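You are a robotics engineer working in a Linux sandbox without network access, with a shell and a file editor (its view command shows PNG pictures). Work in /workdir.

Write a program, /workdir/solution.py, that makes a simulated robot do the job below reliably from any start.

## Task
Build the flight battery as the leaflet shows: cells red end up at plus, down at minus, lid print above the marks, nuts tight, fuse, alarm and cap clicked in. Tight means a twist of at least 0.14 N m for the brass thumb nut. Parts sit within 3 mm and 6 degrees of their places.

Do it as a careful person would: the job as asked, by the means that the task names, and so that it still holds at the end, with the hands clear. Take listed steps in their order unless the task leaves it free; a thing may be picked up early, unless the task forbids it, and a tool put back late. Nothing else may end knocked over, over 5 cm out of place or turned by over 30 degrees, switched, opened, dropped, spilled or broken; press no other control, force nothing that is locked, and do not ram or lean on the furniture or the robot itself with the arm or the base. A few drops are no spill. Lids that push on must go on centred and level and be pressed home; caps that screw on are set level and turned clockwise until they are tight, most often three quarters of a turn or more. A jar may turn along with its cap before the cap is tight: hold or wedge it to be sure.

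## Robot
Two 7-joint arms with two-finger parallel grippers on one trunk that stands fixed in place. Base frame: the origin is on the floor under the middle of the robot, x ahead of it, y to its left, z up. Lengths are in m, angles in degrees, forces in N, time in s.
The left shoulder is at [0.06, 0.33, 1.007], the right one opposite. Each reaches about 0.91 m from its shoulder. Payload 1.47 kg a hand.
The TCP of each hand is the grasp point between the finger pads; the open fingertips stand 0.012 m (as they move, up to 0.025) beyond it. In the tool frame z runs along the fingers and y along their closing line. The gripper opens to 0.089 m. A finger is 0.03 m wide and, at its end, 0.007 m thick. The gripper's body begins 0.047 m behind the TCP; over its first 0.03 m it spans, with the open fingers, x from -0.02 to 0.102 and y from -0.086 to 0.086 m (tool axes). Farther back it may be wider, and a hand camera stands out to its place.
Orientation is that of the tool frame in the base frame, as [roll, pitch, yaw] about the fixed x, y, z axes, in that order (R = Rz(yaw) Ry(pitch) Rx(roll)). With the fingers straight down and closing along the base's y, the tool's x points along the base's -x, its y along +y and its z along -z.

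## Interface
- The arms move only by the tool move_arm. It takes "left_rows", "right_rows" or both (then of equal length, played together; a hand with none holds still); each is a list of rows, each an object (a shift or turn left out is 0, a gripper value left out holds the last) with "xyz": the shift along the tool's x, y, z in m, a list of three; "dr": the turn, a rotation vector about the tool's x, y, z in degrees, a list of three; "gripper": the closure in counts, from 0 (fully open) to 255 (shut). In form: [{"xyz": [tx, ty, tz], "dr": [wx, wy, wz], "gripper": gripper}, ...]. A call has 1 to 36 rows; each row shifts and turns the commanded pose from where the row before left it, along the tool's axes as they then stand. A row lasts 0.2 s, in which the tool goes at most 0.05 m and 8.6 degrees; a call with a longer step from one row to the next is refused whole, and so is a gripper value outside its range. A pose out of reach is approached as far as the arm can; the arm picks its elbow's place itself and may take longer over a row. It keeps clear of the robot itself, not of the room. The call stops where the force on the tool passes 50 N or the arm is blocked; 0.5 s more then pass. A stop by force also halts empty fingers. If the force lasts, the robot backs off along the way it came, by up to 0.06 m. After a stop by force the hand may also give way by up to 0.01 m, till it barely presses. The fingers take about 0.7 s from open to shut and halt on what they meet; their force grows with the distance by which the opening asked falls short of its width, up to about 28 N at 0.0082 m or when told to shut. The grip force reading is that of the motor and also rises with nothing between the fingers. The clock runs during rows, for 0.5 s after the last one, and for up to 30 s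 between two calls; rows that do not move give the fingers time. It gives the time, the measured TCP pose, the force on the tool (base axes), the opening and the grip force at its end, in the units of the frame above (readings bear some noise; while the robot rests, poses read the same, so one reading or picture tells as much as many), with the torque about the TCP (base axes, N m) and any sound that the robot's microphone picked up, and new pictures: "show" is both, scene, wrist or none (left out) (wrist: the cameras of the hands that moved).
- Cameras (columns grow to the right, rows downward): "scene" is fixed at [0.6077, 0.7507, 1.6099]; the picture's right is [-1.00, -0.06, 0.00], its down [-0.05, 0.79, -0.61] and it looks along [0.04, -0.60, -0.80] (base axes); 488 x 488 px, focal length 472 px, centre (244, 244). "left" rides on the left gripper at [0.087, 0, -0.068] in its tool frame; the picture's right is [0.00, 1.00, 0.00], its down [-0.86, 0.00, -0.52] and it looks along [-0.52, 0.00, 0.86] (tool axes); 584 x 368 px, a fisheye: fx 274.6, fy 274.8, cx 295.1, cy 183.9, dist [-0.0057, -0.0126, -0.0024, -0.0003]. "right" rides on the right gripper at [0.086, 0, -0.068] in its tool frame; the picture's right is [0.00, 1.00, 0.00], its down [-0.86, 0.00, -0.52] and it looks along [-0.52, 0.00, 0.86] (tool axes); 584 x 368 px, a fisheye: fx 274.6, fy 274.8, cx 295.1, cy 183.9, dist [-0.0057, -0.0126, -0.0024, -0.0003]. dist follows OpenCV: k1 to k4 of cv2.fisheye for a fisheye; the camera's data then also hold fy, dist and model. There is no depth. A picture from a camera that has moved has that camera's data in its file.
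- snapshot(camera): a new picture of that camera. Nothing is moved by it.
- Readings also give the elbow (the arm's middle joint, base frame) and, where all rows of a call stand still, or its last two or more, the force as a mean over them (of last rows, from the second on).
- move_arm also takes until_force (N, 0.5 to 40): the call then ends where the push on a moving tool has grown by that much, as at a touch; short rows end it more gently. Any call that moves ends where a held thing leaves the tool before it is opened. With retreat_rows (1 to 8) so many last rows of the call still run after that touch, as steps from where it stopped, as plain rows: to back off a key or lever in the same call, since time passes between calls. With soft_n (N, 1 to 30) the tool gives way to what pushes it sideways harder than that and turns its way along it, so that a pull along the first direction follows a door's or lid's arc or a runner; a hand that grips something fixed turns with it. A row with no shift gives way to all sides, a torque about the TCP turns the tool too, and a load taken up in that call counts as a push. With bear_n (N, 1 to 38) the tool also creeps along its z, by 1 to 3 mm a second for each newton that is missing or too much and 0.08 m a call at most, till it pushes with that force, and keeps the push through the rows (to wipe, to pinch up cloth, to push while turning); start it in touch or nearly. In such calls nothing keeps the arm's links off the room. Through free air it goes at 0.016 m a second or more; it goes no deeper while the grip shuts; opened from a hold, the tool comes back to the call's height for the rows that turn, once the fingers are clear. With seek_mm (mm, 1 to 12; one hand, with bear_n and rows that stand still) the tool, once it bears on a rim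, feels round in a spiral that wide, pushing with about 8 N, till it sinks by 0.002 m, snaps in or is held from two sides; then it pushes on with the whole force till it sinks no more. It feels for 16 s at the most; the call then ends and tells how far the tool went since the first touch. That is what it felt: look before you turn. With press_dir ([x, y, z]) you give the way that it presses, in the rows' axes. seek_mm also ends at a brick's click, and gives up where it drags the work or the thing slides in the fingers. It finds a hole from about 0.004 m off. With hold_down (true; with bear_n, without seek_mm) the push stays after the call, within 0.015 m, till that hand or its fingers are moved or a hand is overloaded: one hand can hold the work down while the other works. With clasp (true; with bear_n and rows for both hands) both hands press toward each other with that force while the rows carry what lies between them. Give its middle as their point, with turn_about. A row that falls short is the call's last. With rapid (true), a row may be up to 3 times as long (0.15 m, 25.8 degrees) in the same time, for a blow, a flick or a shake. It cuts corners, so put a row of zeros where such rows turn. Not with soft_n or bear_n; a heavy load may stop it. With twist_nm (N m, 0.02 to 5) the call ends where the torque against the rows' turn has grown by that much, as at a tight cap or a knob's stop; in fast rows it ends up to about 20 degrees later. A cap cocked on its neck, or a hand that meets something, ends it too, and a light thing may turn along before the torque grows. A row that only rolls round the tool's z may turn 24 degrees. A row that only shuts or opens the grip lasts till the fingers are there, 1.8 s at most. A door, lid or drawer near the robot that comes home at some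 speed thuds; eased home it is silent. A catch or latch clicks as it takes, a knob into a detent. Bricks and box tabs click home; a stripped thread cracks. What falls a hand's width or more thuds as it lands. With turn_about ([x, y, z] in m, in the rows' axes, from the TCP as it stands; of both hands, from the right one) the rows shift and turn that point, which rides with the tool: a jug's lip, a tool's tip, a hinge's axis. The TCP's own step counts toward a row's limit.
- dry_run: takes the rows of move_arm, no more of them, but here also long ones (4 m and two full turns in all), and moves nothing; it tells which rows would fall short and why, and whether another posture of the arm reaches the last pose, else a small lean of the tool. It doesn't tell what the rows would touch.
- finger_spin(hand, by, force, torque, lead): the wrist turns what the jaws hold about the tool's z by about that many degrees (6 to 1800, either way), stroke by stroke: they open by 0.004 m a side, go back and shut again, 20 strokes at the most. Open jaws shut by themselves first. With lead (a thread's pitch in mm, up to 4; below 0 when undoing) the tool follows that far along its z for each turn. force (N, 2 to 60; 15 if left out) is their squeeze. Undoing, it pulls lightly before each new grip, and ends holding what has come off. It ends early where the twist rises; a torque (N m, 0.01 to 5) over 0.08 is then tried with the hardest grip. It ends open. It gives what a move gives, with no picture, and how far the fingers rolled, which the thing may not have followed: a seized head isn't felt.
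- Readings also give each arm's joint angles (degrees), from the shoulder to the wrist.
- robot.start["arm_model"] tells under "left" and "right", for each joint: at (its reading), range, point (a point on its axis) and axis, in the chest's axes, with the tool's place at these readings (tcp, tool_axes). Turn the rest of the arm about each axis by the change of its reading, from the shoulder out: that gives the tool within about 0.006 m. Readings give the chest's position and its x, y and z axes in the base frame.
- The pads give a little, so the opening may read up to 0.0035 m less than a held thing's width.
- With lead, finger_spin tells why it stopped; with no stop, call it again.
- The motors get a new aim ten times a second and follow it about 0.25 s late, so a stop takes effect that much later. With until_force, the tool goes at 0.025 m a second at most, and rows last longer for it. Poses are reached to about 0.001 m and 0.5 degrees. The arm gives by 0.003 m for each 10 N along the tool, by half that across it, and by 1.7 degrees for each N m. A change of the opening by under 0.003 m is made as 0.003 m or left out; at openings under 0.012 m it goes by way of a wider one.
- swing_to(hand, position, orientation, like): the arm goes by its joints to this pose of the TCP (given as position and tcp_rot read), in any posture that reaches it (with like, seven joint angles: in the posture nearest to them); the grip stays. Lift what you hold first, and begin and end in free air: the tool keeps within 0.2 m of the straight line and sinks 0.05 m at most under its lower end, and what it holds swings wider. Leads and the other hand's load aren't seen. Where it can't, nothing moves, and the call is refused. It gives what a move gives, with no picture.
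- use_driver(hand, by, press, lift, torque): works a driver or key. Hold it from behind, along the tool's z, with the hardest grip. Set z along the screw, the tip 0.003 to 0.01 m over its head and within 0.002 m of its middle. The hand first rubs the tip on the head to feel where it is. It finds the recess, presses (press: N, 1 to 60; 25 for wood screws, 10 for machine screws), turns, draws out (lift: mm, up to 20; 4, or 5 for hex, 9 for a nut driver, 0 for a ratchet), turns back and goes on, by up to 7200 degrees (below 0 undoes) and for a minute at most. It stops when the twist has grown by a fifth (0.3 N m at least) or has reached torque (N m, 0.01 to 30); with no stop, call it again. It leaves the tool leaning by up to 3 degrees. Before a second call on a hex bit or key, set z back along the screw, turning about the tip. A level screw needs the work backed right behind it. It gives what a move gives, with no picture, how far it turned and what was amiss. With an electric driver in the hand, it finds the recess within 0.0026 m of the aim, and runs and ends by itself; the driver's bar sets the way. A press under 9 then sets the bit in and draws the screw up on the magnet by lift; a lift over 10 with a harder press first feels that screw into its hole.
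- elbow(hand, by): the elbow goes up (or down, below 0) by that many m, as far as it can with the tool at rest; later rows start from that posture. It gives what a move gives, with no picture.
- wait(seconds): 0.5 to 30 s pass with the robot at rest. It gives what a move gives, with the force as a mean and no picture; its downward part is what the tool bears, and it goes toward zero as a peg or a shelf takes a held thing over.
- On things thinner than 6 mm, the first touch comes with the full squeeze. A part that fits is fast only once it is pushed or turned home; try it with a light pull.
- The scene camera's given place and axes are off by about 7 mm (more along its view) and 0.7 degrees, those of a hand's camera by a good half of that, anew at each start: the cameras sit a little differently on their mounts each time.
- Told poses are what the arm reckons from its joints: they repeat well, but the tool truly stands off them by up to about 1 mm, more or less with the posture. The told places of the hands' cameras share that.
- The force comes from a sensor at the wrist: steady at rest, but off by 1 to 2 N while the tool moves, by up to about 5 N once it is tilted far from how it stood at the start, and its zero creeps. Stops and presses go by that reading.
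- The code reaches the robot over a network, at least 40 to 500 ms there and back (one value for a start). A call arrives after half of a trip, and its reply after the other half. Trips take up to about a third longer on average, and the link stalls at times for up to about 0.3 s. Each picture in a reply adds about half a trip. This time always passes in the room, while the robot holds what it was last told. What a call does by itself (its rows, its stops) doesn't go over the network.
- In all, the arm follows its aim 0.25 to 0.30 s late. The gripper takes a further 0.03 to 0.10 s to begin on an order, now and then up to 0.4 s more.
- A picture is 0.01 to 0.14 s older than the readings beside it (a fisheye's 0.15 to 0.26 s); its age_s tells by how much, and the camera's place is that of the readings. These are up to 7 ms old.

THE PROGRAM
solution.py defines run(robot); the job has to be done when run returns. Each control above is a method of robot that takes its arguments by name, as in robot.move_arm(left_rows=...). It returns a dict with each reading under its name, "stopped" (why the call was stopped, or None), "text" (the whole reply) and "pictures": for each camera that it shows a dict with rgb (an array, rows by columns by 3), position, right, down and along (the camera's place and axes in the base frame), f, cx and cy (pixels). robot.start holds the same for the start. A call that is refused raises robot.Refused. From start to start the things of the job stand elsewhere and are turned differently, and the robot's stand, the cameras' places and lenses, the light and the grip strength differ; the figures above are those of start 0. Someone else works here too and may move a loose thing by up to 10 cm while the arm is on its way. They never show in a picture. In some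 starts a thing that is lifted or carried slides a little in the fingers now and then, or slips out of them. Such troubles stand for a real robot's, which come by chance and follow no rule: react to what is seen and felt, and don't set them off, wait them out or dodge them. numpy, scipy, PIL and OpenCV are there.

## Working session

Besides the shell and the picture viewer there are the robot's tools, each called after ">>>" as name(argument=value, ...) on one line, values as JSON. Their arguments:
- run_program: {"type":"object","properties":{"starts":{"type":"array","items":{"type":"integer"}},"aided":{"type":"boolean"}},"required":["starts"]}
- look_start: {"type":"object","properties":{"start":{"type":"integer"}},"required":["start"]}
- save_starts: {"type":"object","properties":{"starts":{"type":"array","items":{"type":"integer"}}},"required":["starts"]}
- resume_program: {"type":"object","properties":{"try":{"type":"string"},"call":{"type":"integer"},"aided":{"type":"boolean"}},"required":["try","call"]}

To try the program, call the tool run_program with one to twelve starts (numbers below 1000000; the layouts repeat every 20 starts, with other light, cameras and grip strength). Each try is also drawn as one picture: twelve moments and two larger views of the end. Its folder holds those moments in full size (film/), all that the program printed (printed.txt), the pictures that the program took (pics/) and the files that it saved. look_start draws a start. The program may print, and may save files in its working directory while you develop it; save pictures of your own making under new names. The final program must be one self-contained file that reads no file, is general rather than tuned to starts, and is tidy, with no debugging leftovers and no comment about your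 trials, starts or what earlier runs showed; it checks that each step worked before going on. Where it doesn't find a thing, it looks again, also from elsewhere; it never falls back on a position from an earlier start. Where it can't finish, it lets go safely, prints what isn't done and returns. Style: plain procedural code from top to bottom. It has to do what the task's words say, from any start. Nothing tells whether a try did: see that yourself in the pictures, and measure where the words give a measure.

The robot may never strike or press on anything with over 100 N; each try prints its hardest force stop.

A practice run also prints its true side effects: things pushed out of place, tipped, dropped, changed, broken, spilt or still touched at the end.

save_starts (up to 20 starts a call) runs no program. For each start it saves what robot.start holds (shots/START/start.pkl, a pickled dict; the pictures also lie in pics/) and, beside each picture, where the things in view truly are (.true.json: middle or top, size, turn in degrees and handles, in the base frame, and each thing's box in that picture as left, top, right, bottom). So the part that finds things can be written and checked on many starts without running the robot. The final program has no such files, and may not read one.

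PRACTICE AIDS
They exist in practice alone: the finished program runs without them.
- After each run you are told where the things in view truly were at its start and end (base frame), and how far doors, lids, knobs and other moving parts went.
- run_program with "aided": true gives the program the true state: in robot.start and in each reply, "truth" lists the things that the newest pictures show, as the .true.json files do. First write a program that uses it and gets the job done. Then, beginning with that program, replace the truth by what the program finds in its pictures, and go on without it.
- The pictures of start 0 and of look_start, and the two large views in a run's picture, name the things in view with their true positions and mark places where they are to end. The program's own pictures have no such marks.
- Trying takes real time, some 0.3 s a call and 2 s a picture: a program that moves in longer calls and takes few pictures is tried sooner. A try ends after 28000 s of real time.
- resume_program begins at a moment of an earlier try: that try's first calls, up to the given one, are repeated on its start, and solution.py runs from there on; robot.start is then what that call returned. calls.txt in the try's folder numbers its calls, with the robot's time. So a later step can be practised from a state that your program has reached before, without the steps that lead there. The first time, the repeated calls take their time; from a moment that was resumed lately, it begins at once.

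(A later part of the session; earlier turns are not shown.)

```bash
cd /workdir/dev; cat src/d_motion.py src/e_grasps.py
```

```text
# ---------------------------------------------------------------- the arms

def joints(hand):
    return np.array(readings[hand + "_joint angles"], float)


def shoulder(hand):
    return np.add(readings["chest position"], readings["arm_model"][hand]["point"][0])


def side_of(hand):
    return np.sign(shoulder(hand)[1])


def chain(hand, angles):
    """For rows of joint angles: the tool's poses, and a point on each joint's axis with that axis."""
    model = readings["arm_model"][hand]
    poses = np.tile(frame(readings["chest position"], np.transpose(readings["chest axes"])), (len(angles), 1, 1))
    axes, points = unit(np.array(model["axis"])), np.array(model["point"])
    turns = twisted(np.pad((angles - model["at"])[..., None] * DEGREE * axes, ((0, 0), (0, 0), (3, 0))))
    turns[..., :3, 3] = points - np.einsum("nkij,kj->nki", turns[..., :3, :3], points)
    pivots, directions = np.zeros((2, len(angles), 7, 3))
    for k in range(7):
        pivots[:, k], directions[:, k] = poses[:, :3] @ np.r_[points[k], 1], poses[:, :3, :3] @ axes[k]
        poses = poses @ turns[:, k]
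    return poses @ frame(model["tcp"], np.transpose(model["tool_axes"])), pivots, directions


def stretch(hand, poses):
    """The share of its length that the arm needs for these tool poses."""
    along = poses[..., :3, 2]
    flange = poses[..., :3, 3] - 0.247 * along - shoulder(hand)
    depth = (flange * along).sum(-1)
    return np.hypot(depth, np.linalg.norm(flange - depth[..., None] * along, axis=-1) - 0.076) / 0.649


def solve_joints(hand, poses, angles, easing=0):
    """Joint angles for the poses from these first guesses, and which of them succeeded. So many of the first
    steps also ease the elbow up."""
    low, high = (np.array(readings["arm_model"][hand]["range"]) + (7, -7)).T
    limits = np.minimum(low, angles), np.maximum(high, angles)
    for step in range(32):
        reached, pivots, axes = chain(hand, angles)
        error = np.c_[poses[:, :3, 3] - reached[:, :3, 3],
                      0.2 * turn_vector(poses[:, :3, :3] @ reached[:, :3, :3].swapaxes(1, 2))]
        slopes = np.concatenate([np.cross(axes, reached[:, None, :3, 3] - pivots), 0.2 * axes], 2) * DEGREE
        wish = np.zeros_like(angles)
        if step < easing:
            wish[:, 2], wish[:, 6] = -0.4 * angles[:, 2], np.clip(angles[:, 6], -155, 155) - angles[:, 6]
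        rest = error - np.einsum("nk,nki->ni", wish, slopes)
        change = wish + (slopes @ np.linalg.solve(slopes.swapaxes(1, 2) @ slopes + 3e-8 * np.eye(6), rest[..., None]))[..., 0]
        largest = np.abs(change).max(1, keepdims=True)
        if largest.max() < 0.05:
            break
        angles = np.clip(angles + change * 25 / np.maximum(largest, 25), *limits)
    return angles, np.linalg.norm(error, axis=1) < MM


def posture(hand, pose):
    """An easy posture for a tool pose, or None."""
    if stretch(hand, pose) > 0.992:
        return None
    out = pose[:3, 3] - 0.247 * pose[:3, 2] - shoulder(hand)
    heading = np.arctan2(out[1], out[0]) / DEGREE * readings["arm_model"][hand]["axis"][0][2]
    lean = np.arcsin(pose[:3, 2] @ unit(out * (1, 1, 0))) / DEGREE
    guess = np.array([heading, 15, 0, 95, 0, 70 - lean, 0])
    (reached,), _, (axes,) = chain(hand, guess[None])
    left = reached[:3, :3].T @ pose[:3, :3]
    roll = np.arctan2(left[1, 0] - left[0, 1], left[0, 0] + left[1, 1]) / DEGREE * np.sign(axes[6] @ reached[:3, 2])
    rolls = [roll] if abs(roll) < 120 else [roll, roll - 360 * np.sign(roll)]
    angles, solved = solve_joints(hand, np.array([pose] * len(rolls)),
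                                  np.array([np.r_[guess[:6], np.clip(roll, -160, 160)] for roll in rolls]), 22)
    return min(angles[solved], key=strain, default=None)


def strain(angles):
    """A cost for a posture that is twisted, stretched or near a joint's end."""
    return (abs(angles[2]) + max(abs(angles[4]) - 60, 0) + 2 * max(abs(angles[6]) - 140, 0)
            + max(50 - angles[3], 0) + max(angles[3] - 155, 0)) / 30


def arm_balls(hand, angles):
    """Centres and radii of balls that cover an arm from its elbow to the gripper."""
    (pose,), (pivots,), _ = chain(hand, angles[None])
    centres = np.r_[np.linspace(pivots[3], pivots[5], 6), carry(pose, np.outer((-0.19, -0.25), Z))]
    return centres, np.array([0.075, 0.065, 0.06, 0.06, 0.06, 0.07, 0.05, 0.055])


# ---------------------------------------------------------------- keeping clear

def cloud_of(bodies):
    return np.concatenate([np.zeros((0, 3))] + [carry(body["pose"], body["shape"]["skin"]) for body in bodies])


def obstacles(hand, *left_out):
    """Points on all that a hand must keep off, the other arm included."""
    centres, radii = arm_balls(OTHER[hand], joints(OTHER[hand]))
    arm = (centres[:, None] + radii[:, None, None] * SIGHTS[::2]).reshape(-1, 3)
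    held = [holding[hand]["thing"]] if hand in holding else []
    return np.r_[cloud_of(all_but(*left_out, *held) + [hand_thing(OTHER[hand])]), arm]


def gap(shape, pose, cloud, enough=0.04):
    """The room between a body and a cloud of points, up to what is enough."""
    points = carry(inverse(pose), cloud)
    points = points[(np.abs(points - shape["middle"]) < shape["half"] + enough).all(1)]
    return min([enough] + [distance_to(block, points).min() for block in shape["blocks"]
                           if len(points) and block["colour"] != "hole"])


def arm_gap(hand, angles, cloud):
    centres, radii = arm_balls(hand, angles)
    apart = np.sqrt(((cloud[::3, None] - centres) ** 2).sum(2).min(0))
    return (np.minimum(apart, centres[:, 2] - TABLE) - radii).min()


def room_at(hand, pose, cloud):
    """The room round a hand and what it holds at a tool pose."""
    bodies = [(hand_thing(hand)["shape"], pose)]
    if hand in holding:
        bodies.append((holding[hand]["thing"]["shape"], pose @ holding[hand]["pose"]))
    return min(min(gap(shape, at, cloud), height_of(shape, at)) for shape, at in bodies)


# ---------------------------------------------------------------- moving

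def squeeze_of(grip):
    """The opening to ask for the full grip."""
    return max(grip["width"] - 9 * MM, 0)


def note(reply):
    """Takes in a reply's readings. What a hand holds goes along with it, as long as it keeps the fingers apart."""
    readings.update({name: value for name, value in reply.items() if name != "pictures"})
    sounds.append(str(reply.get("heard")))
    for hand, hold in list(holding.items()):
        thing = hold["thing"]
        thing["pose"] = tool(hand) @ hold["pose"]
        if readings[hand + "_gripper_width"] < squeeze_of(hold["grip"]) + 1.2 * MM:
            del holding[hand]
            things[:] = all_but(thing)
            raise Setback(f"the {thing['kind']} slipped out of the fingers")
    return reply


def rows_through(start, poses, pace):
    """Rows that lead through the poses, and the pose in which they end. Each makes up for the last one's rounding."""
    rows, at = [], start
    for begin, end in zip([start, *poses], poses):
        twist = twist_between(begin, end)
        count = int(max(np.linalg.norm(twist[:3]) / pace, np.linalg.norm(twist[3:]) / DEGREE / 7)) + 1
        for pose in begin @ twisted(np.outer(np.arange(1, count + 1) / count, twist)):
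            step = twist_between(at, pose)
            rows.append({"xyz": step[:3].round(4).tolist(), "dr": np.degrees(step[3:]).round(1).tolist()})
            at = at @ twisted(np.r_[rows[-1]["xyz"], np.radians(rows[-1]["dr"])])
    return rows, at


def move(robot, hand, *poses, pace=0.03, **guard):
    """Moves the tool straight through the poses; gives why it stopped early, or None. Rows count from the
    commanded pose, about which the measured one scatters, so that pose is kept track of."""
    rows, end = rows_through(aims.pop(hand, tool(hand)), poses, pace)
    for first in range(0, len(rows), 36):
        stopped = note(robot.move_arm(**{hand + "_rows": rows[first:first + 36]}, **guard))["stopped"]
        if stopped:
            return stopped
    if apart(end, tool(hand)) < 3 * MM:
        aims[hand] = end @ twisted(twist_between(end, tool(hand)) * np.repeat((0.25, 0.7), 3))
    return None


def set_opening(robot, hand, width):
    counts = np.interp(-width / MM, (-88.8, -66.8, -44, -22.1, -12, 0), (0, 64, 128, 192, 220, 255))
    note(robot.move_arm(**{hand + "_rows": [{"gripper": round(counts)}]}))


def raised(hand, pose, height):
    """A pose that much higher, and nearer to the shoulder where the arm would be too short."""
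    pose = shifted(pose, height * Z)
    inward = unit((shoulder(hand) - pose[:3, 3]) * (1, 1, 0))
    return shifted(pose, inward * min(height, 0.7 * max(stretch(hand, pose) - 0.97, 0)))


def straight_is_clear(hand, start, end, cloud, margin):
    twist = twist_between(start, end)
    count = int(np.linalg.norm(twist[:3]) / 0.02 + np.linalg.norm(twist[3:]) / DEGREE / 8) + 1
    return all(room_at(hand, start @ twisted(twist * k / count), cloud) > margin for k in range(1, count))


def swing_is_clear(hand, start, end, cloud):
    count = int(np.abs(end - start).max() / 5) + 4
    path = np.linspace(start, end, count)
    return all(room_at(hand, pose, cloud) > 0.022 and arm_gap(hand, angles, cloud) > 0.005
               for angles, pose in zip(path, chain(hand, path)[0]))


def exits(hand, pose, angles, cloud, margin):
    """Poses in free air that a straight line joins with this one, upward or toward the hand's own side,
    each with its distance and its posture."""
    homeward = unit((parking(hand)[:3, 3] - pose[:3, 3]) * (1, 1, 0))
    steps = (0, 0), (0.04, 0), (0.09, 0), (0.15, 0), (0.22, 0), (0.04, 0.08), (0.1, 0.14)
    ends = np.array([raised(hand, shifted(pose, aside * homeward), height) for height, aside in steps])
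    postures, solved = solve_joints(hand, ends, np.array([angles] * len(ends)))
    postures[0], solved[0] = angles, True
    return [(apart(pose, end), end, at) for end, at in zip(ends[solved], postures[solved])
            if room_at(hand, end, cloud) > 0.025 and arm_gap(hand, at, cloud) > 0.005
            and straight_is_clear(hand, pose, end, cloud, margin)]


def route(hand, goal):
    """A clear way to a pose: where to rise to, where to swing to and in which posture. None if there is none."""
    start, cloud = tool(hand), obstacles(hand)
    margin = min(room_at(hand, start, cloud), room_at(hand, goal, cloud), 0.012) - 3 * MM
    final = posture(hand, goal)
    if final is None:
        return None
    if (np.abs(final - joints(hand)).max() < 25 and np.linalg.norm(twist_between(start, goal)[3:]) < 25 * DEGREE
            and straight_is_clear(hand, start, goal, cloud, margin)):
        return start, None, None
    pairs = product(exits(hand, start, joints(hand), cloud, margin), exits(hand, goal, final, cloud, margin))
    for (_, rise, first), (_, top, last) in sorted(pairs, key=lambda pair: np.hypot(pair[0][0], pair[1][0])):
        if swing_is_clear(hand, first, last, cloud):
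            return rise, top, last
    return None


def apart(one, other):
    return np.linalg.norm(one[:3, 3] - other[:3, 3])


def swing(robot, hand, pose, angles):
    """Moves by the joints to a pose in a posture, in pieces so that the arm keeps to the way that was checked.
    Where a piece is refused, the tool is led along the same curve. Gives why it stopped early, or None."""
    pieces = int(np.abs(angles - joints(hand)).max() / (50 if hand in holding else 130)) + 1
    path = np.linspace(joints(hand), angles, 10 * pieces + 1)
    poses = np.r_[chain(hand, path[:-1])[0], [pose]]
    for end in range(10, len(path), 10):
        aims.pop(hand, None)
        euler = Rotation.from_matrix(poses[end, :3, :3]).as_euler("xyz", degrees=True)
        try:
            stopped = note(robot.swing_to(hand=hand, position=poses[end, :3, 3].tolist(), orientation=euler.tolist(),
                                          like=path[end].tolist()))["stopped"]
        except robot.Refused:
            stopped = move(robot, hand, *poses[end - 8:end + 1:2])
        if stopped:
            return stopped
    return None


def travel(robot, hand, goal, make_way=True):
    """Brings the tool to a pose through free air; the other arm steps aside if it has to."""
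    way, other = route(hand, goal), OTHER[hand]
    if way is None:
        return (make_way and other not in holding and not is_parked(other) and park(robot, other)
                and travel(robot, hand, goal, False))
    rise, top, angles = way
    stopped = ((apart(rise, tool(hand)) > MM and move(robot, hand, rise))
               or (top is not None and swing(robot, hand, top, angles))
               or ((top is None or apart(top, goal) > MM) and move(robot, hand, goal)))
    return not stopped and apart(tool(hand), goal) < 4 * MM


def pointing(heading, lean, roll=0):
    """The fingers down and leaning toward a heading; with no roll the camera is on that side."""
    return turn(Z, heading) @ turn(Y, -lean) @ np.diag([1.0, -1, -1]) @ turn(Z, roll)


def parking(hand):
    return frame((0.42, 0.5 * side_of(hand), 1.0), pointing(0, 15))


def is_parked(hand):
    return apart(tool(hand), parking(hand)) < 0.02


def park(robot, hand):
    return is_parked(hand) or travel(robot, hand, parking(hand), False)


# ---------------------------------------------------------------- looking

CAMERA = frame((0.0865, 0, -0.068), np.transpose([(0, 1, 0), (-0.8556, 0, -0.5177), (-0.5177, 0, 0.8556)]))


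def pictures(robot, *hands):
    """Fresh pictures from the hands' cameras, taken at rest."""
    note(robot.wait(seconds=0.5))
    return [view_from(hand, robot.snapshot(camera=hand)["pictures"][hand]) for hand in hands]


def aimed(rotation, spot, distance, above=0):
    """The tool pose whose camera sees the spot at a distance, so many degrees above the picture's middle."""
    return frame(spot - rotation @ carry(CAMERA, turn(X, above) @ Z * distance), rotation)


def viewpoints(hand, spot, distance, wish, marks, others, reserved=()):
    """Tool poses with room, best first, from which the camera sees the marks past the other things.
    The wish gives the cost of each direction from the spot to the camera."""
    out = spot - shoulder(hand)
    ahead = np.arctan2(out[1], out[0]) / DEGREE
    rotations = [pointing(ahead, 0, roll) for roll in range(-150, 151, 30)]
    rotations += [pointing(ahead + side, lean, roll) for side in range(-160, 181, 20) for lean in (15, 30, 45, 60, 72)
                  for roll in (range(-150, 181, 30) if lean < 50 else (0, -40, 40, -80, 80)) if abs(side) + lean < 190]
    choices = list(product(rotations, (1, 1.25, 1.6), (-5, 8, 20)))
    poses = np.array([aimed(rotation, spot, distance * scale, above) for rotation, scale, above in choices])
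    eyes = (poses @ CAMERA)[:, :3, 3]
    turning = np.linalg.norm(turn_vector(poses[:, :3, :3] @ tool(hand)[:3, :3].T), axis=1)
    across = np.maximum(side_of(hand) * (spot[1] - poses[:, 1, 3] + 0.1 * poses[:, 1, 2]) + 0.04, 0)
    costs = wish(unit(eyes - spot)) + 0.3 * turning + 25 * across * (OTHER[hand] in holding)
    costs += [3 * scale + abs(above - 8) / 40 for _, scale, above in choices]
    usable = np.flatnonzero((stretch(hand, poses) < 0.98) & (poses[:, 2, 3] > TABLE + 0.045))
    cloud, found = np.r_[obstacles(hand), cloud_of(reserved)], []
    for k in usable[np.argsort(costs[usable])]:
        while found and min(found)[0] <= costs[k]:
            yield poses[found.pop(found.index(min(found)))[1]]
        if room_at(hand, poses[k], cloud) > 0.025 and (hidden := blocked(eyes[k], marks, others).mean()) < 0.7:
            angles = posture(hand, poses[k])
            if angles is not None and strain(angles) < 2.5 and arm_gap(hand, angles, cloud) > 0.02:
                found.append((costs[k] + 3 * hidden + 0.3 * strain(angles), k))
    yield from (poses[k] for _, k in sorted(found))


def take_viewpoint(robot, hand, poses):
    return any(travel(robot, hand, pose, False) for _, pose in zip(range(5), poses))


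# ---------------------------------------------------------------- choosing grips

def pinch(spot, axis, width, depth, cost=0.0, fitting=True):
    """A place where the pads may bear on a part, and how far up the pads it should lie."""
    return {"spot": np.array(spot) * MM, "axis": axis, "width": width * MM, "depth": depth * MM,
            "cost": cost, "fitting": fitting}


PINCHES = {
    "base": [*[pinch((x, 0, 14), Y, 42, 5) for x in (-33, 33)], *[pinch((x, 0, 46), Y, 42, 7, 2) for x in (-87, 87)]],
    "rack": [pinch((0, -45, 14), axis, 31.2, 3) for axis in (X, Y)],
    "cell": [pinch((0, 0, z), Y, 21, 7) for z in (8, 62)],
    "grid": [pinch((0, 0, 6), Y, 28, 4), *[pinch((x, 0, 19), X, 22, 5, 2, False) for x in (-88, 88)]],
    "link": [pinch((0, 0, 11.5), Y, 5.6, 4), pinch((0, 0, 10), X, 18, 3.5, 1), pinch((0, 0, 0.6), X, 42, 4, 3, False)],
    "panel": [pinch((0, 0, 83), Y, 3, 6)],
    "lid": [pinch((0, 0, 7), Y, 42, 5), pinch((SOCKETS["alarm"], 0, 17), X, 24, 2.2, 3, False)],
    "nut": [pinch((0, 0, 10), Y, 20, 5)],
    "fuse": [pinch((0, 0, 13), X, 29, 4, 0.3), pinch((0, 0, 13), Y, 8, 6), pinch((0, 0, 6.2), Z, 27.6, 3, 2, False)],
    "alarm": [pinch((0, 0, 13), X, 23.6, 5, 0.3), pinch((0, 0, 13), Y, 13.6, 6), pinch((0, 0, 7.6), Z, 27.6, 4, 2, False)],
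    "cap": [pinch((0, 0, 10), X, 18.6, 4, 0.3), pinch((0, 0, 10), Y, 10, 6), pinch((0, 0, 4.5), Z, 23, 3.5, 2, False)],
}
# Where on the pad a pinch may lie: mm across it, the share of the pinch's depth, and a cost.
PAD_PLACES = [*[(across, share, abs(across + 1) / 12 + 1.5 * (1 - share))
                for across in (-11.5, -7, 0, 5, 9) for share in (1, 0.6)],
              (-13.5, 0.6, 2), (11, 0.6, 2), (-14.5, 0.35, 2.8), (12, 0.35, 2.8)]


@lru_cache(maxsize=None)
def grips_of(kind):
    """All the tool's poses in a part's frame that put a pinch between the pads."""
    grips = []
    for hold, sign, angle, (across, share, cost) in product(PINCHES[kind], (1, -1), range(0, 360, 6), PAD_PLACES):
        along = turn(hold["axis"], angle) @ (Y if hold["axis"] is Z else -Z)
        rotation = np.c_[np.cross(sign * hold["axis"], along), sign * hold["axis"], along]
        position = hold["spot"] + rotation @ (-across * MM, 0, share * hold["depth"] - tip_at(hold["width"]))
        pose = frame(position, rotation)
        if gap(hand_shape(round(hold["width"] / MM) + 1), pose, shape_of(kind)["skin"], MM) > 0:
            fitting = hold["fitting"] and (kind != "nut" or angle == across == 0)
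            grips.append({**hold, "kind": kind, "pose": pose, "cost": hold["cost"] + cost, "fitting": fitting})
    return grips


def symmetries(kind):
    """The turns that leave a part as it is."""
    step = {"cell": 15, "nut": 15, "base": 360, "lid": 360, "rack": 360}.get(kind, 180)
    return np.array([frame(rotation=turn(Z, angle)) for angle in range(0, 360, step)])


def pick_variants(thing):
    """The poses that a thing might as well have."""
    pose, kind = thing["pose"], thing["kind"]
    if kind in ("cell", "nut"):
        pose = pose @ frame(rotation=turn(Z, np.degrees(np.arctan2(pose[2, 1], pose[2, 0])) if abs(pose[2, 2]) < 0.98
                                          else -np.degrees(np.arctan2(pose[1, 0], pose[0, 0])) * pose[2, 2]))
    elif kind == "panel" and pose[2, 2] < 0:
        pose = flipped(thing["shape"], pose, X, 180)
    return pose @ symmetries(kind)


def effort(hand, poses, width, approach=0.07 * Z):
    """A first cost for tool poses, from their lean and reach, also at the start of the approach to them.
    It is endless where a corner would be in the table."""
    tip = tip_at(width) / MM
    corners = np.array([(-15.5, 0, tip), (12.2, 0, tip), (15, 0, tip - 1.2), (118, 0, -56), (-63, 0, -78)]) * MM
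    usable = ((poses[..., 2, :3] @ corners.T).min(-1) + poses[..., 2, 3] > TABLE) & (poses[..., 2, 2] < 0.05)
    costs, poses = np.full(usable.shape, np.inf), poses[usable]
    lean = np.degrees(np.arccos(np.clip(-poses[:, 2, 2], -1, 1)))
    reach = np.maximum(stretch(hand, poses), stretch(hand, frame(approach) @ poses))
    costs[usable] = np.where(reach < 0.988, (lean / 40) ** 1.5 + 20 * np.maximum(reach - 0.94, 0), np.inf)
    return costs


def way_out(pose):
    """The direction nearest to straight up in which open fingers leave what is between them."""
    return unit(Z - pose[2, 1] * pose[:3, 1])


def hand_room(width, pose, cloud, rises=(0,)):
    shape = hand_shape(round(width / MM))
    room = height_of(shape, pose)
    for rise in rises:
        if room > 0:
            room = min(room, gap(shape, shifted(pose, rise * way_out(pose)), cloud, 4 * MM))
    return room


def best_stand(hand, grip, poses, costs, cloud, parts, limit):
    """The cheapest of the tool poses that the hand reaches with room to open: its cost, index and opening.
    Each pose has the part's pose that goes with it."""
    best, skin = (limit, None, None), shape_of(grip["kind"])["skin"]
    order = np.argsort(costs)[:np.count_nonzero(costs < limit)][:120]
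    order = order[height_of(hand_shape(round(grip["width"] / MM)), poses[order]) > 0.7 * MM] if len(order) else order
    for k in order[:12]:
        if costs[k] >= best[0] or hand_room(grip["width"], poses[k], cloud) < 0.5 * MM:
            continue
        with_part = np.r_[cloud, carry(parts[k], skin)]
        plays = np.array([2.5, 5, 8, 11]) * MM
        rooms = np.array([hand_room(grip["width"] + 2 * play, poses[k], with_part, (0, 0.008, 0.02, 0.04)) for play in plays])
        rooms = np.minimum(rooms[:-1], 3 * MM) * np.where(rooms[1:] > 0.5 * MM, 1, 0.5)
        room, play = max(zip(rooms, plays), key=lambda pair: pair[0] + 0.1 * pair[1])
        cost = costs[k] + 0.4 * (3 - room / MM)
        angles = posture(hand, poses[k]) if room > 0.5 * MM and cost < best[0] else None
        if angles is not None and cost + strain(angles) < best[0] and arm_gap(hand, angles, cloud) > 0.01:
            best = cost + strain(angles), k, grip["width"] + 2 * play
    return best


def plan_transfer(thing, goals, goal_costs, way_in=None):
    """The best hand and grip to take a thing and set it at one of the goals, or None. A part that is to be
    fitted there has a way in, and needs a grip that is good for that."""
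    starts = pick_variants(thing)
    fitting, approach = way_in is not None, 0.07 * Z if way_in is None else way_in
    cloud, options = cloud_of(all_but(thing)), []
    for hand, grip in product(HANDS, grips_of(thing["kind"])):
        costs = effort(hand, starts @ grip["pose"], grip["width"])
        if costs.min() < np.inf and (grip["fitting"] or not fitting):
            least = (effort(hand, goals @ grip["pose"], grip["width"], approach) + goal_costs).min()
            costs += sum(1.5 for old in shunned if old["hand"] == hand and old["grip"]["kind"] == grip["kind"]
                         and np.linalg.norm(twist_between(old["grip"]["pose"], grip["pose"])[3:]) < 20 * DEGREE)
            options.append((grip["cost"] + costs.min() + least, least, hand, grip, costs))
    best, plan = 40, None
    for bound, least, hand, grip, costs in sorted(options, key=lambda option: option[0]):
        if bound > best - 0.4:
            break
        pick_cost, start, opening = best_stand(hand, grip, starts @ grip["pose"], costs, cloud,
                                               [thing["pose"]] * len(starts), best - grip["cost"] - least)
        if start is not None:
            stands = goals @ grip["pose"]
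            costs = effort(hand, stands, grip["width"], approach) + goal_costs
            place_cost, goal, release = best_stand(hand, grip, stands, costs, cloud, goals, best - grip["cost"] - pick_cost)
            if goal is not None:
                best = grip["cost"] + pick_cost + place_cost
                plan = {"hand": hand, "grip": grip, "pick": inverse(thing["pose"]) @ starts[start] @ grip["pose"],
                        "opening": opening, "goal": goals[goal], "release": release, "cost": best}
    return plan


def resting_places(thing, rotations, spots, margin, others):
    """For each rotation and spot, the pose in which a thing rests there on the bare table or a bare board,
    and the room that it has, where that is over the margin."""
    shape, boards = thing["shape"], [other for other in others if other["kind"] in BOARDS]
    holders = cloud_of(boards)
    cloud = np.r_[cloud_of(other for other in others if other["kind"] not in BOARDS),
                  holders[holders[:, 2] > TABLE + 11 * MM]]
    for rotation, spot in product(rotations, spots):
        pose = frame((*spot, TABLE), rotation) @ frame(-shape["middle"])
        corners = carry(pose, shape["corners"])
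        level = TABLE if corners[:, 0].min() > 0.51 and np.abs(corners[:, 1]).max() < 0.56 else np.nan
        for board in boards:
            plate = board["shape"]["blocks"][0]
            beyond = (np.abs(carry(inverse(board["pose"]), corners)[:, :2]) - plate["half"][:2]).max(1)
            level += 2 * plate["half"][2] if beyond.max() < -5 * MM else 0 if beyond.min() > 8 * MM else np.nan
        pose = shifted(pose, (level - corners[:, 2].min()) * Z)
        if np.isfinite(level) and (room := gap(shape, pose, cloud, 0.07)) > margin:
            yield pose, room


def staging_goals(thing, pose, up):
    """Ways to let go of a thing so that it comes to rest as in this pose, turned any way, with their costs.
    A side that should be up and is not had best point at the robot: a leaning hand can take it from there.
    A plug does not stay upright."""
    shape, goals, costs = thing["shape"], [], []
    middle = frame(carry(pose, shape["middle"]))
    turns = np.array([middle @ frame(rotation=turn(Z, yaw)) @ inverse(middle)
                      for yaw in range(0, 360, 20 if is_small(thing) else 180)])
    lean = {"link": 22, "nut": 12, "cell": 5}.get(thing["kind"], 0) * (pose[2, :3] @ up > 0.9)
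    for axis, angle in [(X, 0), *product((X, Y), (-lean / 2, lean / 2, -lean, lean) if lean else ())]:
        leaning = flipped(shape, pose, axis, angle)
        upright_cost = 20 if thing["kind"] in SOCKETS else 1.5 * abs(angle) / max(lean, 1)
        for drop in (0, 3, 6):
            poses = turns @ shifted(leaning, (drop * MM - height_of(shape, leaning)) * Z)
            ups = poses[:, :3, :3] @ up
            goals += list(poses)
            costs += list(np.where(ups[:, 2] > 0.9, upright_cost, 10 + 6 * (ups[:, 0] > -0.7)) + drop / 4)
    return goals, np.array(costs)


def staging_choices(thing, up, target, keep_off=0.0):
    """Goals for a thing with the wanted side up, or else on its side, at a few free places in front of the robot,
    and their costs. Places with room beside the target are best."""
    long, goals, costs = not is_small(thing), [], []
    spots = [spot for spot in product(np.arange(0.55, 0.75, 0.03), np.arange(-0.54, 0.55, 0.03))
             if np.linalg.norm(spot - target[:2]) > keep_off]
    side = X if thing["kind"] in ("cell", "nut") else Y
    stays_up = long or (thing["pose"][2, :3] @ up > 0.8 and thing["kind"] not in SOCKETS)

    def price(pose, room):
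        return (4 * abs(pose[1, 3] - target[1]) + 5 * abs(pose[0, 3] - 0.57) + 25 * (0.07 - room)
                + 3 * (apart(pose, thing["pose"]) < 0.05))

    for rest in [up] if stays_up else [up, side, -side]:
        rotations = [turn(Z, yaw) @ turn_onto(rest, Z) for yaw in ((50, 70, 90, 110, 130) if long else (0,))]
        places, kept = resting_places(thing, rotations, spots, 0.012 if long else 0.025, all_but(thing)), []
        for pose, room in sorted(places, key=lambda place: price(*place)):
            if len(kept) < (14 if long else 5) and all(apart(pose, other) > (0.06 if long else 0.13) for other in kept):
                kept.append(pose)
                more_goals, more_costs = staging_goals(thing, pose, up)
                goals, costs = goals + more_goals, np.r_[costs, more_costs + price(pose, room)]
    require(goals, f"there is no room to set the {thing['kind']} down")
    return np.array(goals), costs


def plan_staging(thing, up, goals, way_in):
    """A plan to set a part down such that it can be fitted from there, or failing that, a step nearer to it."""
    stages, costs = staging_choices(thing, up, goals[0][:3, 3])
    before, tried = thing["pose"], []
    while len(tried) < 6 and (plan := plan_transfer(thing, stages, costs)):
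        thing["pose"] = settled(thing["shape"], plan["goal"])
        sequel = plan_transfer(thing, goals, np.zeros(len(goals)), way_in)
        thing["pose"] = before
        if sequel:
            return plan
        tried.append(plan)
        costs = np.where([sameness(thing["kind"], stage, plan["goal"]) < 0.02 for stage in stages], np.inf, costs)
        if before[2, :3] @ up < -0.8:
            break
    return tried[0] if tried else None
```

```bash
cd /workdir/dev; cat src/f_handling.py
```

```text
# ---------------------------------------------------------------- taking stock

STOCK = {"tray": 1, "rack": 1, "base": 1, "lid": 1, "panel": 2, "cell": 6, "grid": 1,
         "fuse": 1, "cap": 1, "link": 3, "nut": 2, "alarm": 1}
OPEN = 0.0888
HELD_DOUBT = spread((1.5, 0.25, 1.5), (0.5, 3, 0.7))  # in the tool's axes: a held thing slides and turns along the pads
PACK_DOUBT = spread((2, 2, 0.7), (0.1, 0.1, 1))
VIEW_DOUBTS = [spread(0.15, 0.05), spread(1.5, 0.3)]  # of the working hand's camera and of the other one
WIDE_REACHES = (10, 6, 3, 2, 2, 1.5)


def of_kind(kind):
    return [thing for thing in things if thing["kind"] == kind]


def from_above(hand, x, y, height, heading=0):
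    """The tool pose whose camera looks straight down on a place on the hand's own side."""
    return aimed(pointing(-heading * side_of(hand), 31), np.array([x, y * side_of(hand), TABLE]), height)


def calibrate_camera(robot, hand):
    for x, y in ((0.55, 0.55), (0.75, 0.55), (0.55, 0.2), (0.65, 0.4)):
        if travel(robot, hand, from_above(hand, x, y, 0.35)):
            views = []
            for width in (0.012, 0.044, OPEN):
                set_opening(robot, hand, width)
                views += pictures(robot, hand)
            if calibrate(hand, views):
                return True
    return False


def look_over_table(robot, aside):
    views = []
    for hand in (hand for hand in HANDS if hand not in holding):
        park(robot, OTHER[hand])
        set_opening(robot, hand, OPEN)
        for x, y, heading in ((0.6, 0.42, 0), (0.82, 0.38, 0), (0.79, 0.12, 15), (0.58, 0.12, 15)):
            if any(travel(robot, hand, from_above(hand, x - aside, y + aside, height, heading)) for height in (0.29, 0.34)):
                views += pictures(robot, hand)
        park(robot, hand)
    return views


def is_there(group, views, doubt, least=0.55):
    """Whether the pictures show a group of things about where it should be; it is measured on the way."""
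    before = [thing["pose"] for thing in group]
    views = views_of(views, middle_of(group[0]), group[0]["shape"]["radius"])
    (good, count), = measure([group], views, [doubt], [spread(1, 0.3)] * len(views), WIDE_REACHES[is_small(group[0]) * 2:])
    there = good > least * (count + 10)
    for thing, pose in zip(group, before):
        thing["pose"] = thing["pose"] if there else pose
    return there


def host_of(place):
    return next(thing for thing in of_kind(place["host"]) if "fitted" in thing)


def place_pack(pose):
    """Puts the base level on the table at a pose, and all fitted parts on their seats."""
    base, = of_kind("base")
    base["pose"] = frame((*pose[:2, 3], TABLE), turn_onto(pose[:3, 2], Z) @ pose[:3, :3])
    for kind in ("grid", "lid", None):
        for thing in things:
            if thing.get("fitted") and kind in (thing["kind"], None):
                thing["pose"] = host_of(thing["fitted"])["pose"] @ thing["fitted"]["pose"]


def pack_with(host=None):
    """The fitted parts that show where the pack is, with this one or else the top one first."""
    place_pack(of_kind("base")[0]["pose"])
    parts = [thing for kind in ("lid", "grid", "base") for thing in of_kind(kind) if "fitted" in thing]
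    return sorted(parts, key=lambda thing: thing is not host)


def find_pack(views):
    """Finds the pack as far as it is built, after it may have been pushed aside."""
    if is_there(pack_with(), views, PACK_DOUBT):
        return
    parts, before = pack_parts(), of_kind("base")[0]["pose"]
    kind = f"pack of {len(parts)}"
    BLOCKS[kind] = [{**block, "mid": carry(inverse(before) @ part["pose"], block["mid"])}
                    for part in sorted(parts, key=lambda part: list(BLOCKS).index(part["kind"]))
                    for block in part["shape"]["blocks"]]
    things[:] = all_but(*parts)
    expect(views, things)
    found = search(kind, views, before[:3, 3], 0.2)
    things.extend(parts)
    pose = require(found, "the pack is not to be seen")["pose"]
    place_pack(pose @ frame(rotation=turn(Z, 180 * (pose[:3, 0] @ before[:3, 0] < 0))))


def take_stock(robot, aside):
    """Looks over the whole table, and finds all that is not where it was or has not been found yet."""
    views = look_over_table(robot, aside)
    things[:] = [thing for thing in things if "fitted" in thing
                 or is_there([thing], views, PACK_DOUBT if stands_level(thing["kind"]) else spread(1, 1))]
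    if pack_parts():
        find_pack(views)
    expect(views, things)
    for kind, count in STOCK.items():
        side = {"tray": -1, "rack": 1}.get(kind, 0)
        while len(of_kind(kind)) < count and (thing := search(kind, views, np.array([0.7, 0.35 * side]), 0.33 if side else 1)):
            things.append(thing)
            for view in views:
                paint(view, thing)
    boards = [thing for thing in things if thing["kind"] in BOARDS]
    measure([[board] for board in boards], views, [spread((8, 8, 0.3), (0.2, 0.2, 4))] * len(boards), reaches=(6, 4, 3, 2))


def close_views(robot, thing, count):
    """Pictures of a thing from nearby and from different sides."""
    spot, views = middle_of(thing), []
    marks = carry(thing["pose"], thing["shape"]["skin"])
    marks = marks[marks[:, 2] > spot[2]]
    marks = marks[::max(len(marks) // 30, 1)]

    def wish(sights):
        earlier = [unit(view["camera"][:3, 3] - spot) for view in views]
        return 4 * np.abs(sights[:, 2] - 0.7) + sum(4 * np.maximum(sights @ sight - 0.4, 0) for sight in earlier)

    for hand in sorted(HANDS, key=lambda hand: np.linalg.norm(shoulder(hand) - spot)):
        if len(views) < count and hand not in holding:
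            park(robot, OTHER[hand])
            set_opening(robot, hand, OPEN)
            while len(views) < count and take_viewpoint(robot, hand, viewpoints(
                    hand, spot, 0.135 + 0.45 * thing["shape"]["radius"], wish, marks, all_but(thing))):
                views += pictures(robot, hand)
    return views


def inspect(robot, thing):
    """Finds a loose thing's pose from nearby, also if it has been shifted. Gives the pictures."""
    kind = thing["kind"]
    for _ in range(3):
        views, spot = close_views(robot, thing, 2 if kind in ("cell", "panel") else 3), middle_of(thing)
        require(views, f"no camera gets near the {kind}")
        things[:] = all_but(thing)
        expect(views, things)
        found = thing_near(kind, views, spot, [thing["pose"]])
        if found["match"] < 0.4 or found["fit"] < 0.55:
            found = require(search(kind, views, spot, 0.14), f"the {kind} is not where it was")
        thing["pose"] = found["pose"]
        things.append(thing)
        if np.linalg.norm(middle_of(thing) - spot) < 0.03:
            return views
    raise Setback(f"the {kind} does not stay put")


# ---------------------------------------------------------------- taking and setting down

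def feel_way(robot, hand, goal, force=5):
    """Moves to a pose, slowly at the end, until it is there or something is felt. Gives the distance left."""
    way = goal[:3, 3] - tool(hand)[:3, 3]
    if np.linalg.norm(way) < 9 * MM or not move(robot, hand, shifted(goal, -6 * MM * unit(way)), pace=3 * MM,
                                                until_force=force):
        move(robot, hand, goal, pace=1 * MM, until_force=force)
    return (goal[:3, 3] - tool(hand)[:3, 3]) @ unit(way)


def commanded(hand):
    return aims.get(hand, tool(hand))


def rise(robot, hand, height):
    """Draws open fingers up and off what is between them."""
    pose = commanded(hand)
    move(robot, hand, shifted(pose, height * way_out(pose)), pace=0.01)


def grasp(robot, thing, plan, views):
    """Takes hold of a thing as planned, after a last look from just above it."""
    hand, grip, kind = plan["hand"], plan["grip"], thing["kind"]
    shunned.append(plan)
    sounds.clear()
    park(robot, OTHER[hand])
    set_opening(robot, hand, OPEN)
    stand = thing["pose"] @ plan["pick"]
    require(any(travel(robot, hand, shifted(stand, height * way_out(stand))) for height in (0.05, 0.08)),
            f"there is no clear way to the {kind}")
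    last, expected = pictures(robot, hand), thing["pose"]
    (good, count), = measure([[thing]], last, [spread(2, 2)])
    thing["pose"] = expected
    require(good >= 0.45 * count, f"the {kind} is not where it was")
    measure([[thing]], last + views, [spread(3, 4)], [spread(0.15, 0.05)] + [spread(0.8, 0.3)] * len(views))
    stand = thing["pose"] @ plan["pick"]
    set_opening(robot, hand, plan["opening"])
    move(robot, hand, shifted(stand, 0.04 * way_out(stand)))
    left = feel_way(robot, hand, stand)
    if left < 2.5 * MM:
        if left > 0.7 * MM:
            rise(robot, hand, 0.7 * MM)
        set_opening(robot, hand, squeeze_of(grip))
    width = readings[hand + "_gripper_width"]
    if left >= 2.5 * MM or not max(squeeze_of(grip) + 1.5 * MM, grip["width"] - 4 * MM) < width < grip["width"] + 5 * MM:
        let_go(robot, hand, plan["opening"])
        raise Setback(f"the fingers did not close on the {kind}")
    off = twist_between(tool(hand), stand)[:3] * (1, 0, 1)
    holding[hand] = {"thing": thing, "grip": grip, "pose": frame(off) @ inverse(grip["pose"])}


def pick(robot, thing, plan, views):
    hand = plan["hand"]
    grasp(robot, thing, plan, views)
    require(not move(robot, hand, shifted(commanded(hand), 0.016 * Z), pace=4 * MM)
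            and not move(robot, hand, raised(hand, commanded(hand), 0.025), pace=0.01), f"the {thing['kind']} is stuck")


def let_go(robot, hand, opening):
    holding.pop(hand, None)
    set_opening(robot, hand, opening)
    rise(robot, hand, 0.045)


def tool_for(hand, goal):
    """The tool pose that has the held thing at a goal."""
    return goal @ inverse(holding[hand]["pose"])


def follow_slide(hand, views):
    """Finds by its colours how the held thing has slid and turned between the pads."""
    thing, pads = holding[hand]["thing"], tool(hand) @ frame(0.015 * Z)
    expect(views, all_but(thing))
    score, steps = scorer(thing["shape"], views, middle_of(thing)), np.arange(-3, 4)
    for shift, angle in ((4 * MM, 12 * DEGREE), (2 * MM, 4 * DEGREE), (1 * MM, 1.5 * DEGREE)):
        slides = twisted(np.array([(x * shift, 0, z * shift, 0, a * angle, 0) for x, z, a in product(steps, repeat=3)]))
        poses = pads @ slides @ inverse(pads) @ thing["pose"]
        thing["pose"] = poses[score(poses)[0].argmax()]


def centred(pose, grip):
    """The nearest pose in the tool frame that has the grip's pinch square and midway between the pads."""
    axis = pose[:3, :3] @ grip["axis"]
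    rotation = turn_onto(axis, np.sign(axis[1]) * Y) @ pose[:3, :3]
    return frame(carry(pose, grip["spot"]) * (1, 0, 1) - rotation @ grip["spot"], rotation)


def measure_held(hand, views, others=(), doubts=()):
    """Measures the held thing in the fingers, and other groups with it. Gives the share of each that fits."""
    thing, results = holding[hand]["thing"], []
    thing["pose"] = tool(hand) @ centred(holding[hand]["pose"], holding[hand]["grip"])
    before = [other["pose"] for other in things]
    for slid in (False, True):
        if slid:
            set_poses(before)
            follow_slide(hand, views)
        fits = measure([[thing], *others], views, [HELD_DOUBT, *doubts], VIEW_DOUBTS[:len(views)], WIDE_REACHES,
                       [tool(hand)[:3, :3]] + [np.eye(3)] * len(others))
        results.append((fits[:, 0] / (fits[:, 1] + 5), [other["pose"] for other in things]))
        if results[0][0][0] > 0.72 and apart(thing["pose"], tool(hand) @ holding[hand]["pose"]) < 2 * MM:
            break
    shares, poses = max(results, key=lambda result: result[0][0])
    set_poses(poses if shares[0] > 0.3 else before)
    holding[hand]["pose"] = inverse(tool(hand)) @ thing["pose"]
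    return shares


def set_poses(poses):
    for thing, pose in zip(things, poses):
        thing["pose"] = pose


def set_down(robot, hand, goal, release):
    """Carries the held thing to a goal on the table and leaves it there."""
    require(any(travel(robot, hand, shifted(tool_for(hand, goal), height * Z)) for height in (0.04, 0.08)),
            "there is no clear way to set a part down")
    measure_held(hand, pictures(robot, hand))
    stand = tool_for(hand, goal)
    stand = shifted(stand, max(MM - height_of(hand_shape(round(release / MM)), stand), -0.5 * MM) * Z)
    move(robot, hand, shifted(stand, 0.035 * Z))
    feel_way(robot, hand, stand, 4)
    let_go(robot, hand, release)


def transfer(robot, thing, views, plan):
    """Takes a thing and sets it down as planned."""
    pick(robot, thing, require(plan, f"no grip on the {thing['kind']} is within reach"), views)
    set_down(robot, plan["hand"], plan["goal"], plan["release"])
    shunned.pop()


def put_away(robot, hand):
    """Lifts the held thing clear and sets it down on a free place."""
    thing, grip, cloud = holding[hand]["thing"], holding[hand]["grip"], obstacles(hand)
    stands = [shifted(commanded(hand), height * Z) for height in (0, 0.03, 0.06, 0.09, 0.12)]
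    move(robot, hand, next((stand for stand in stands if room_at(hand, stand, cloud) > 0.015), stands[-1]), pace=5 * MM)
    park(robot, OTHER[hand])
    measure_held(hand, pictures(robot, hand))
    goals, costs = staging_choices(thing, thing.get("up", Z), middle_of(thing))
    stands = tool_for(hand, goals)
    _, best, release = best_stand(hand, grip, stands, costs + effort(hand, stands, grip["width"]),
                                  cloud_of(all_but(thing)), goals, 40)
    require(best is not None, f"the {thing['kind']} cannot be set down")
    set_down(robot, hand, goals[best], release)
```

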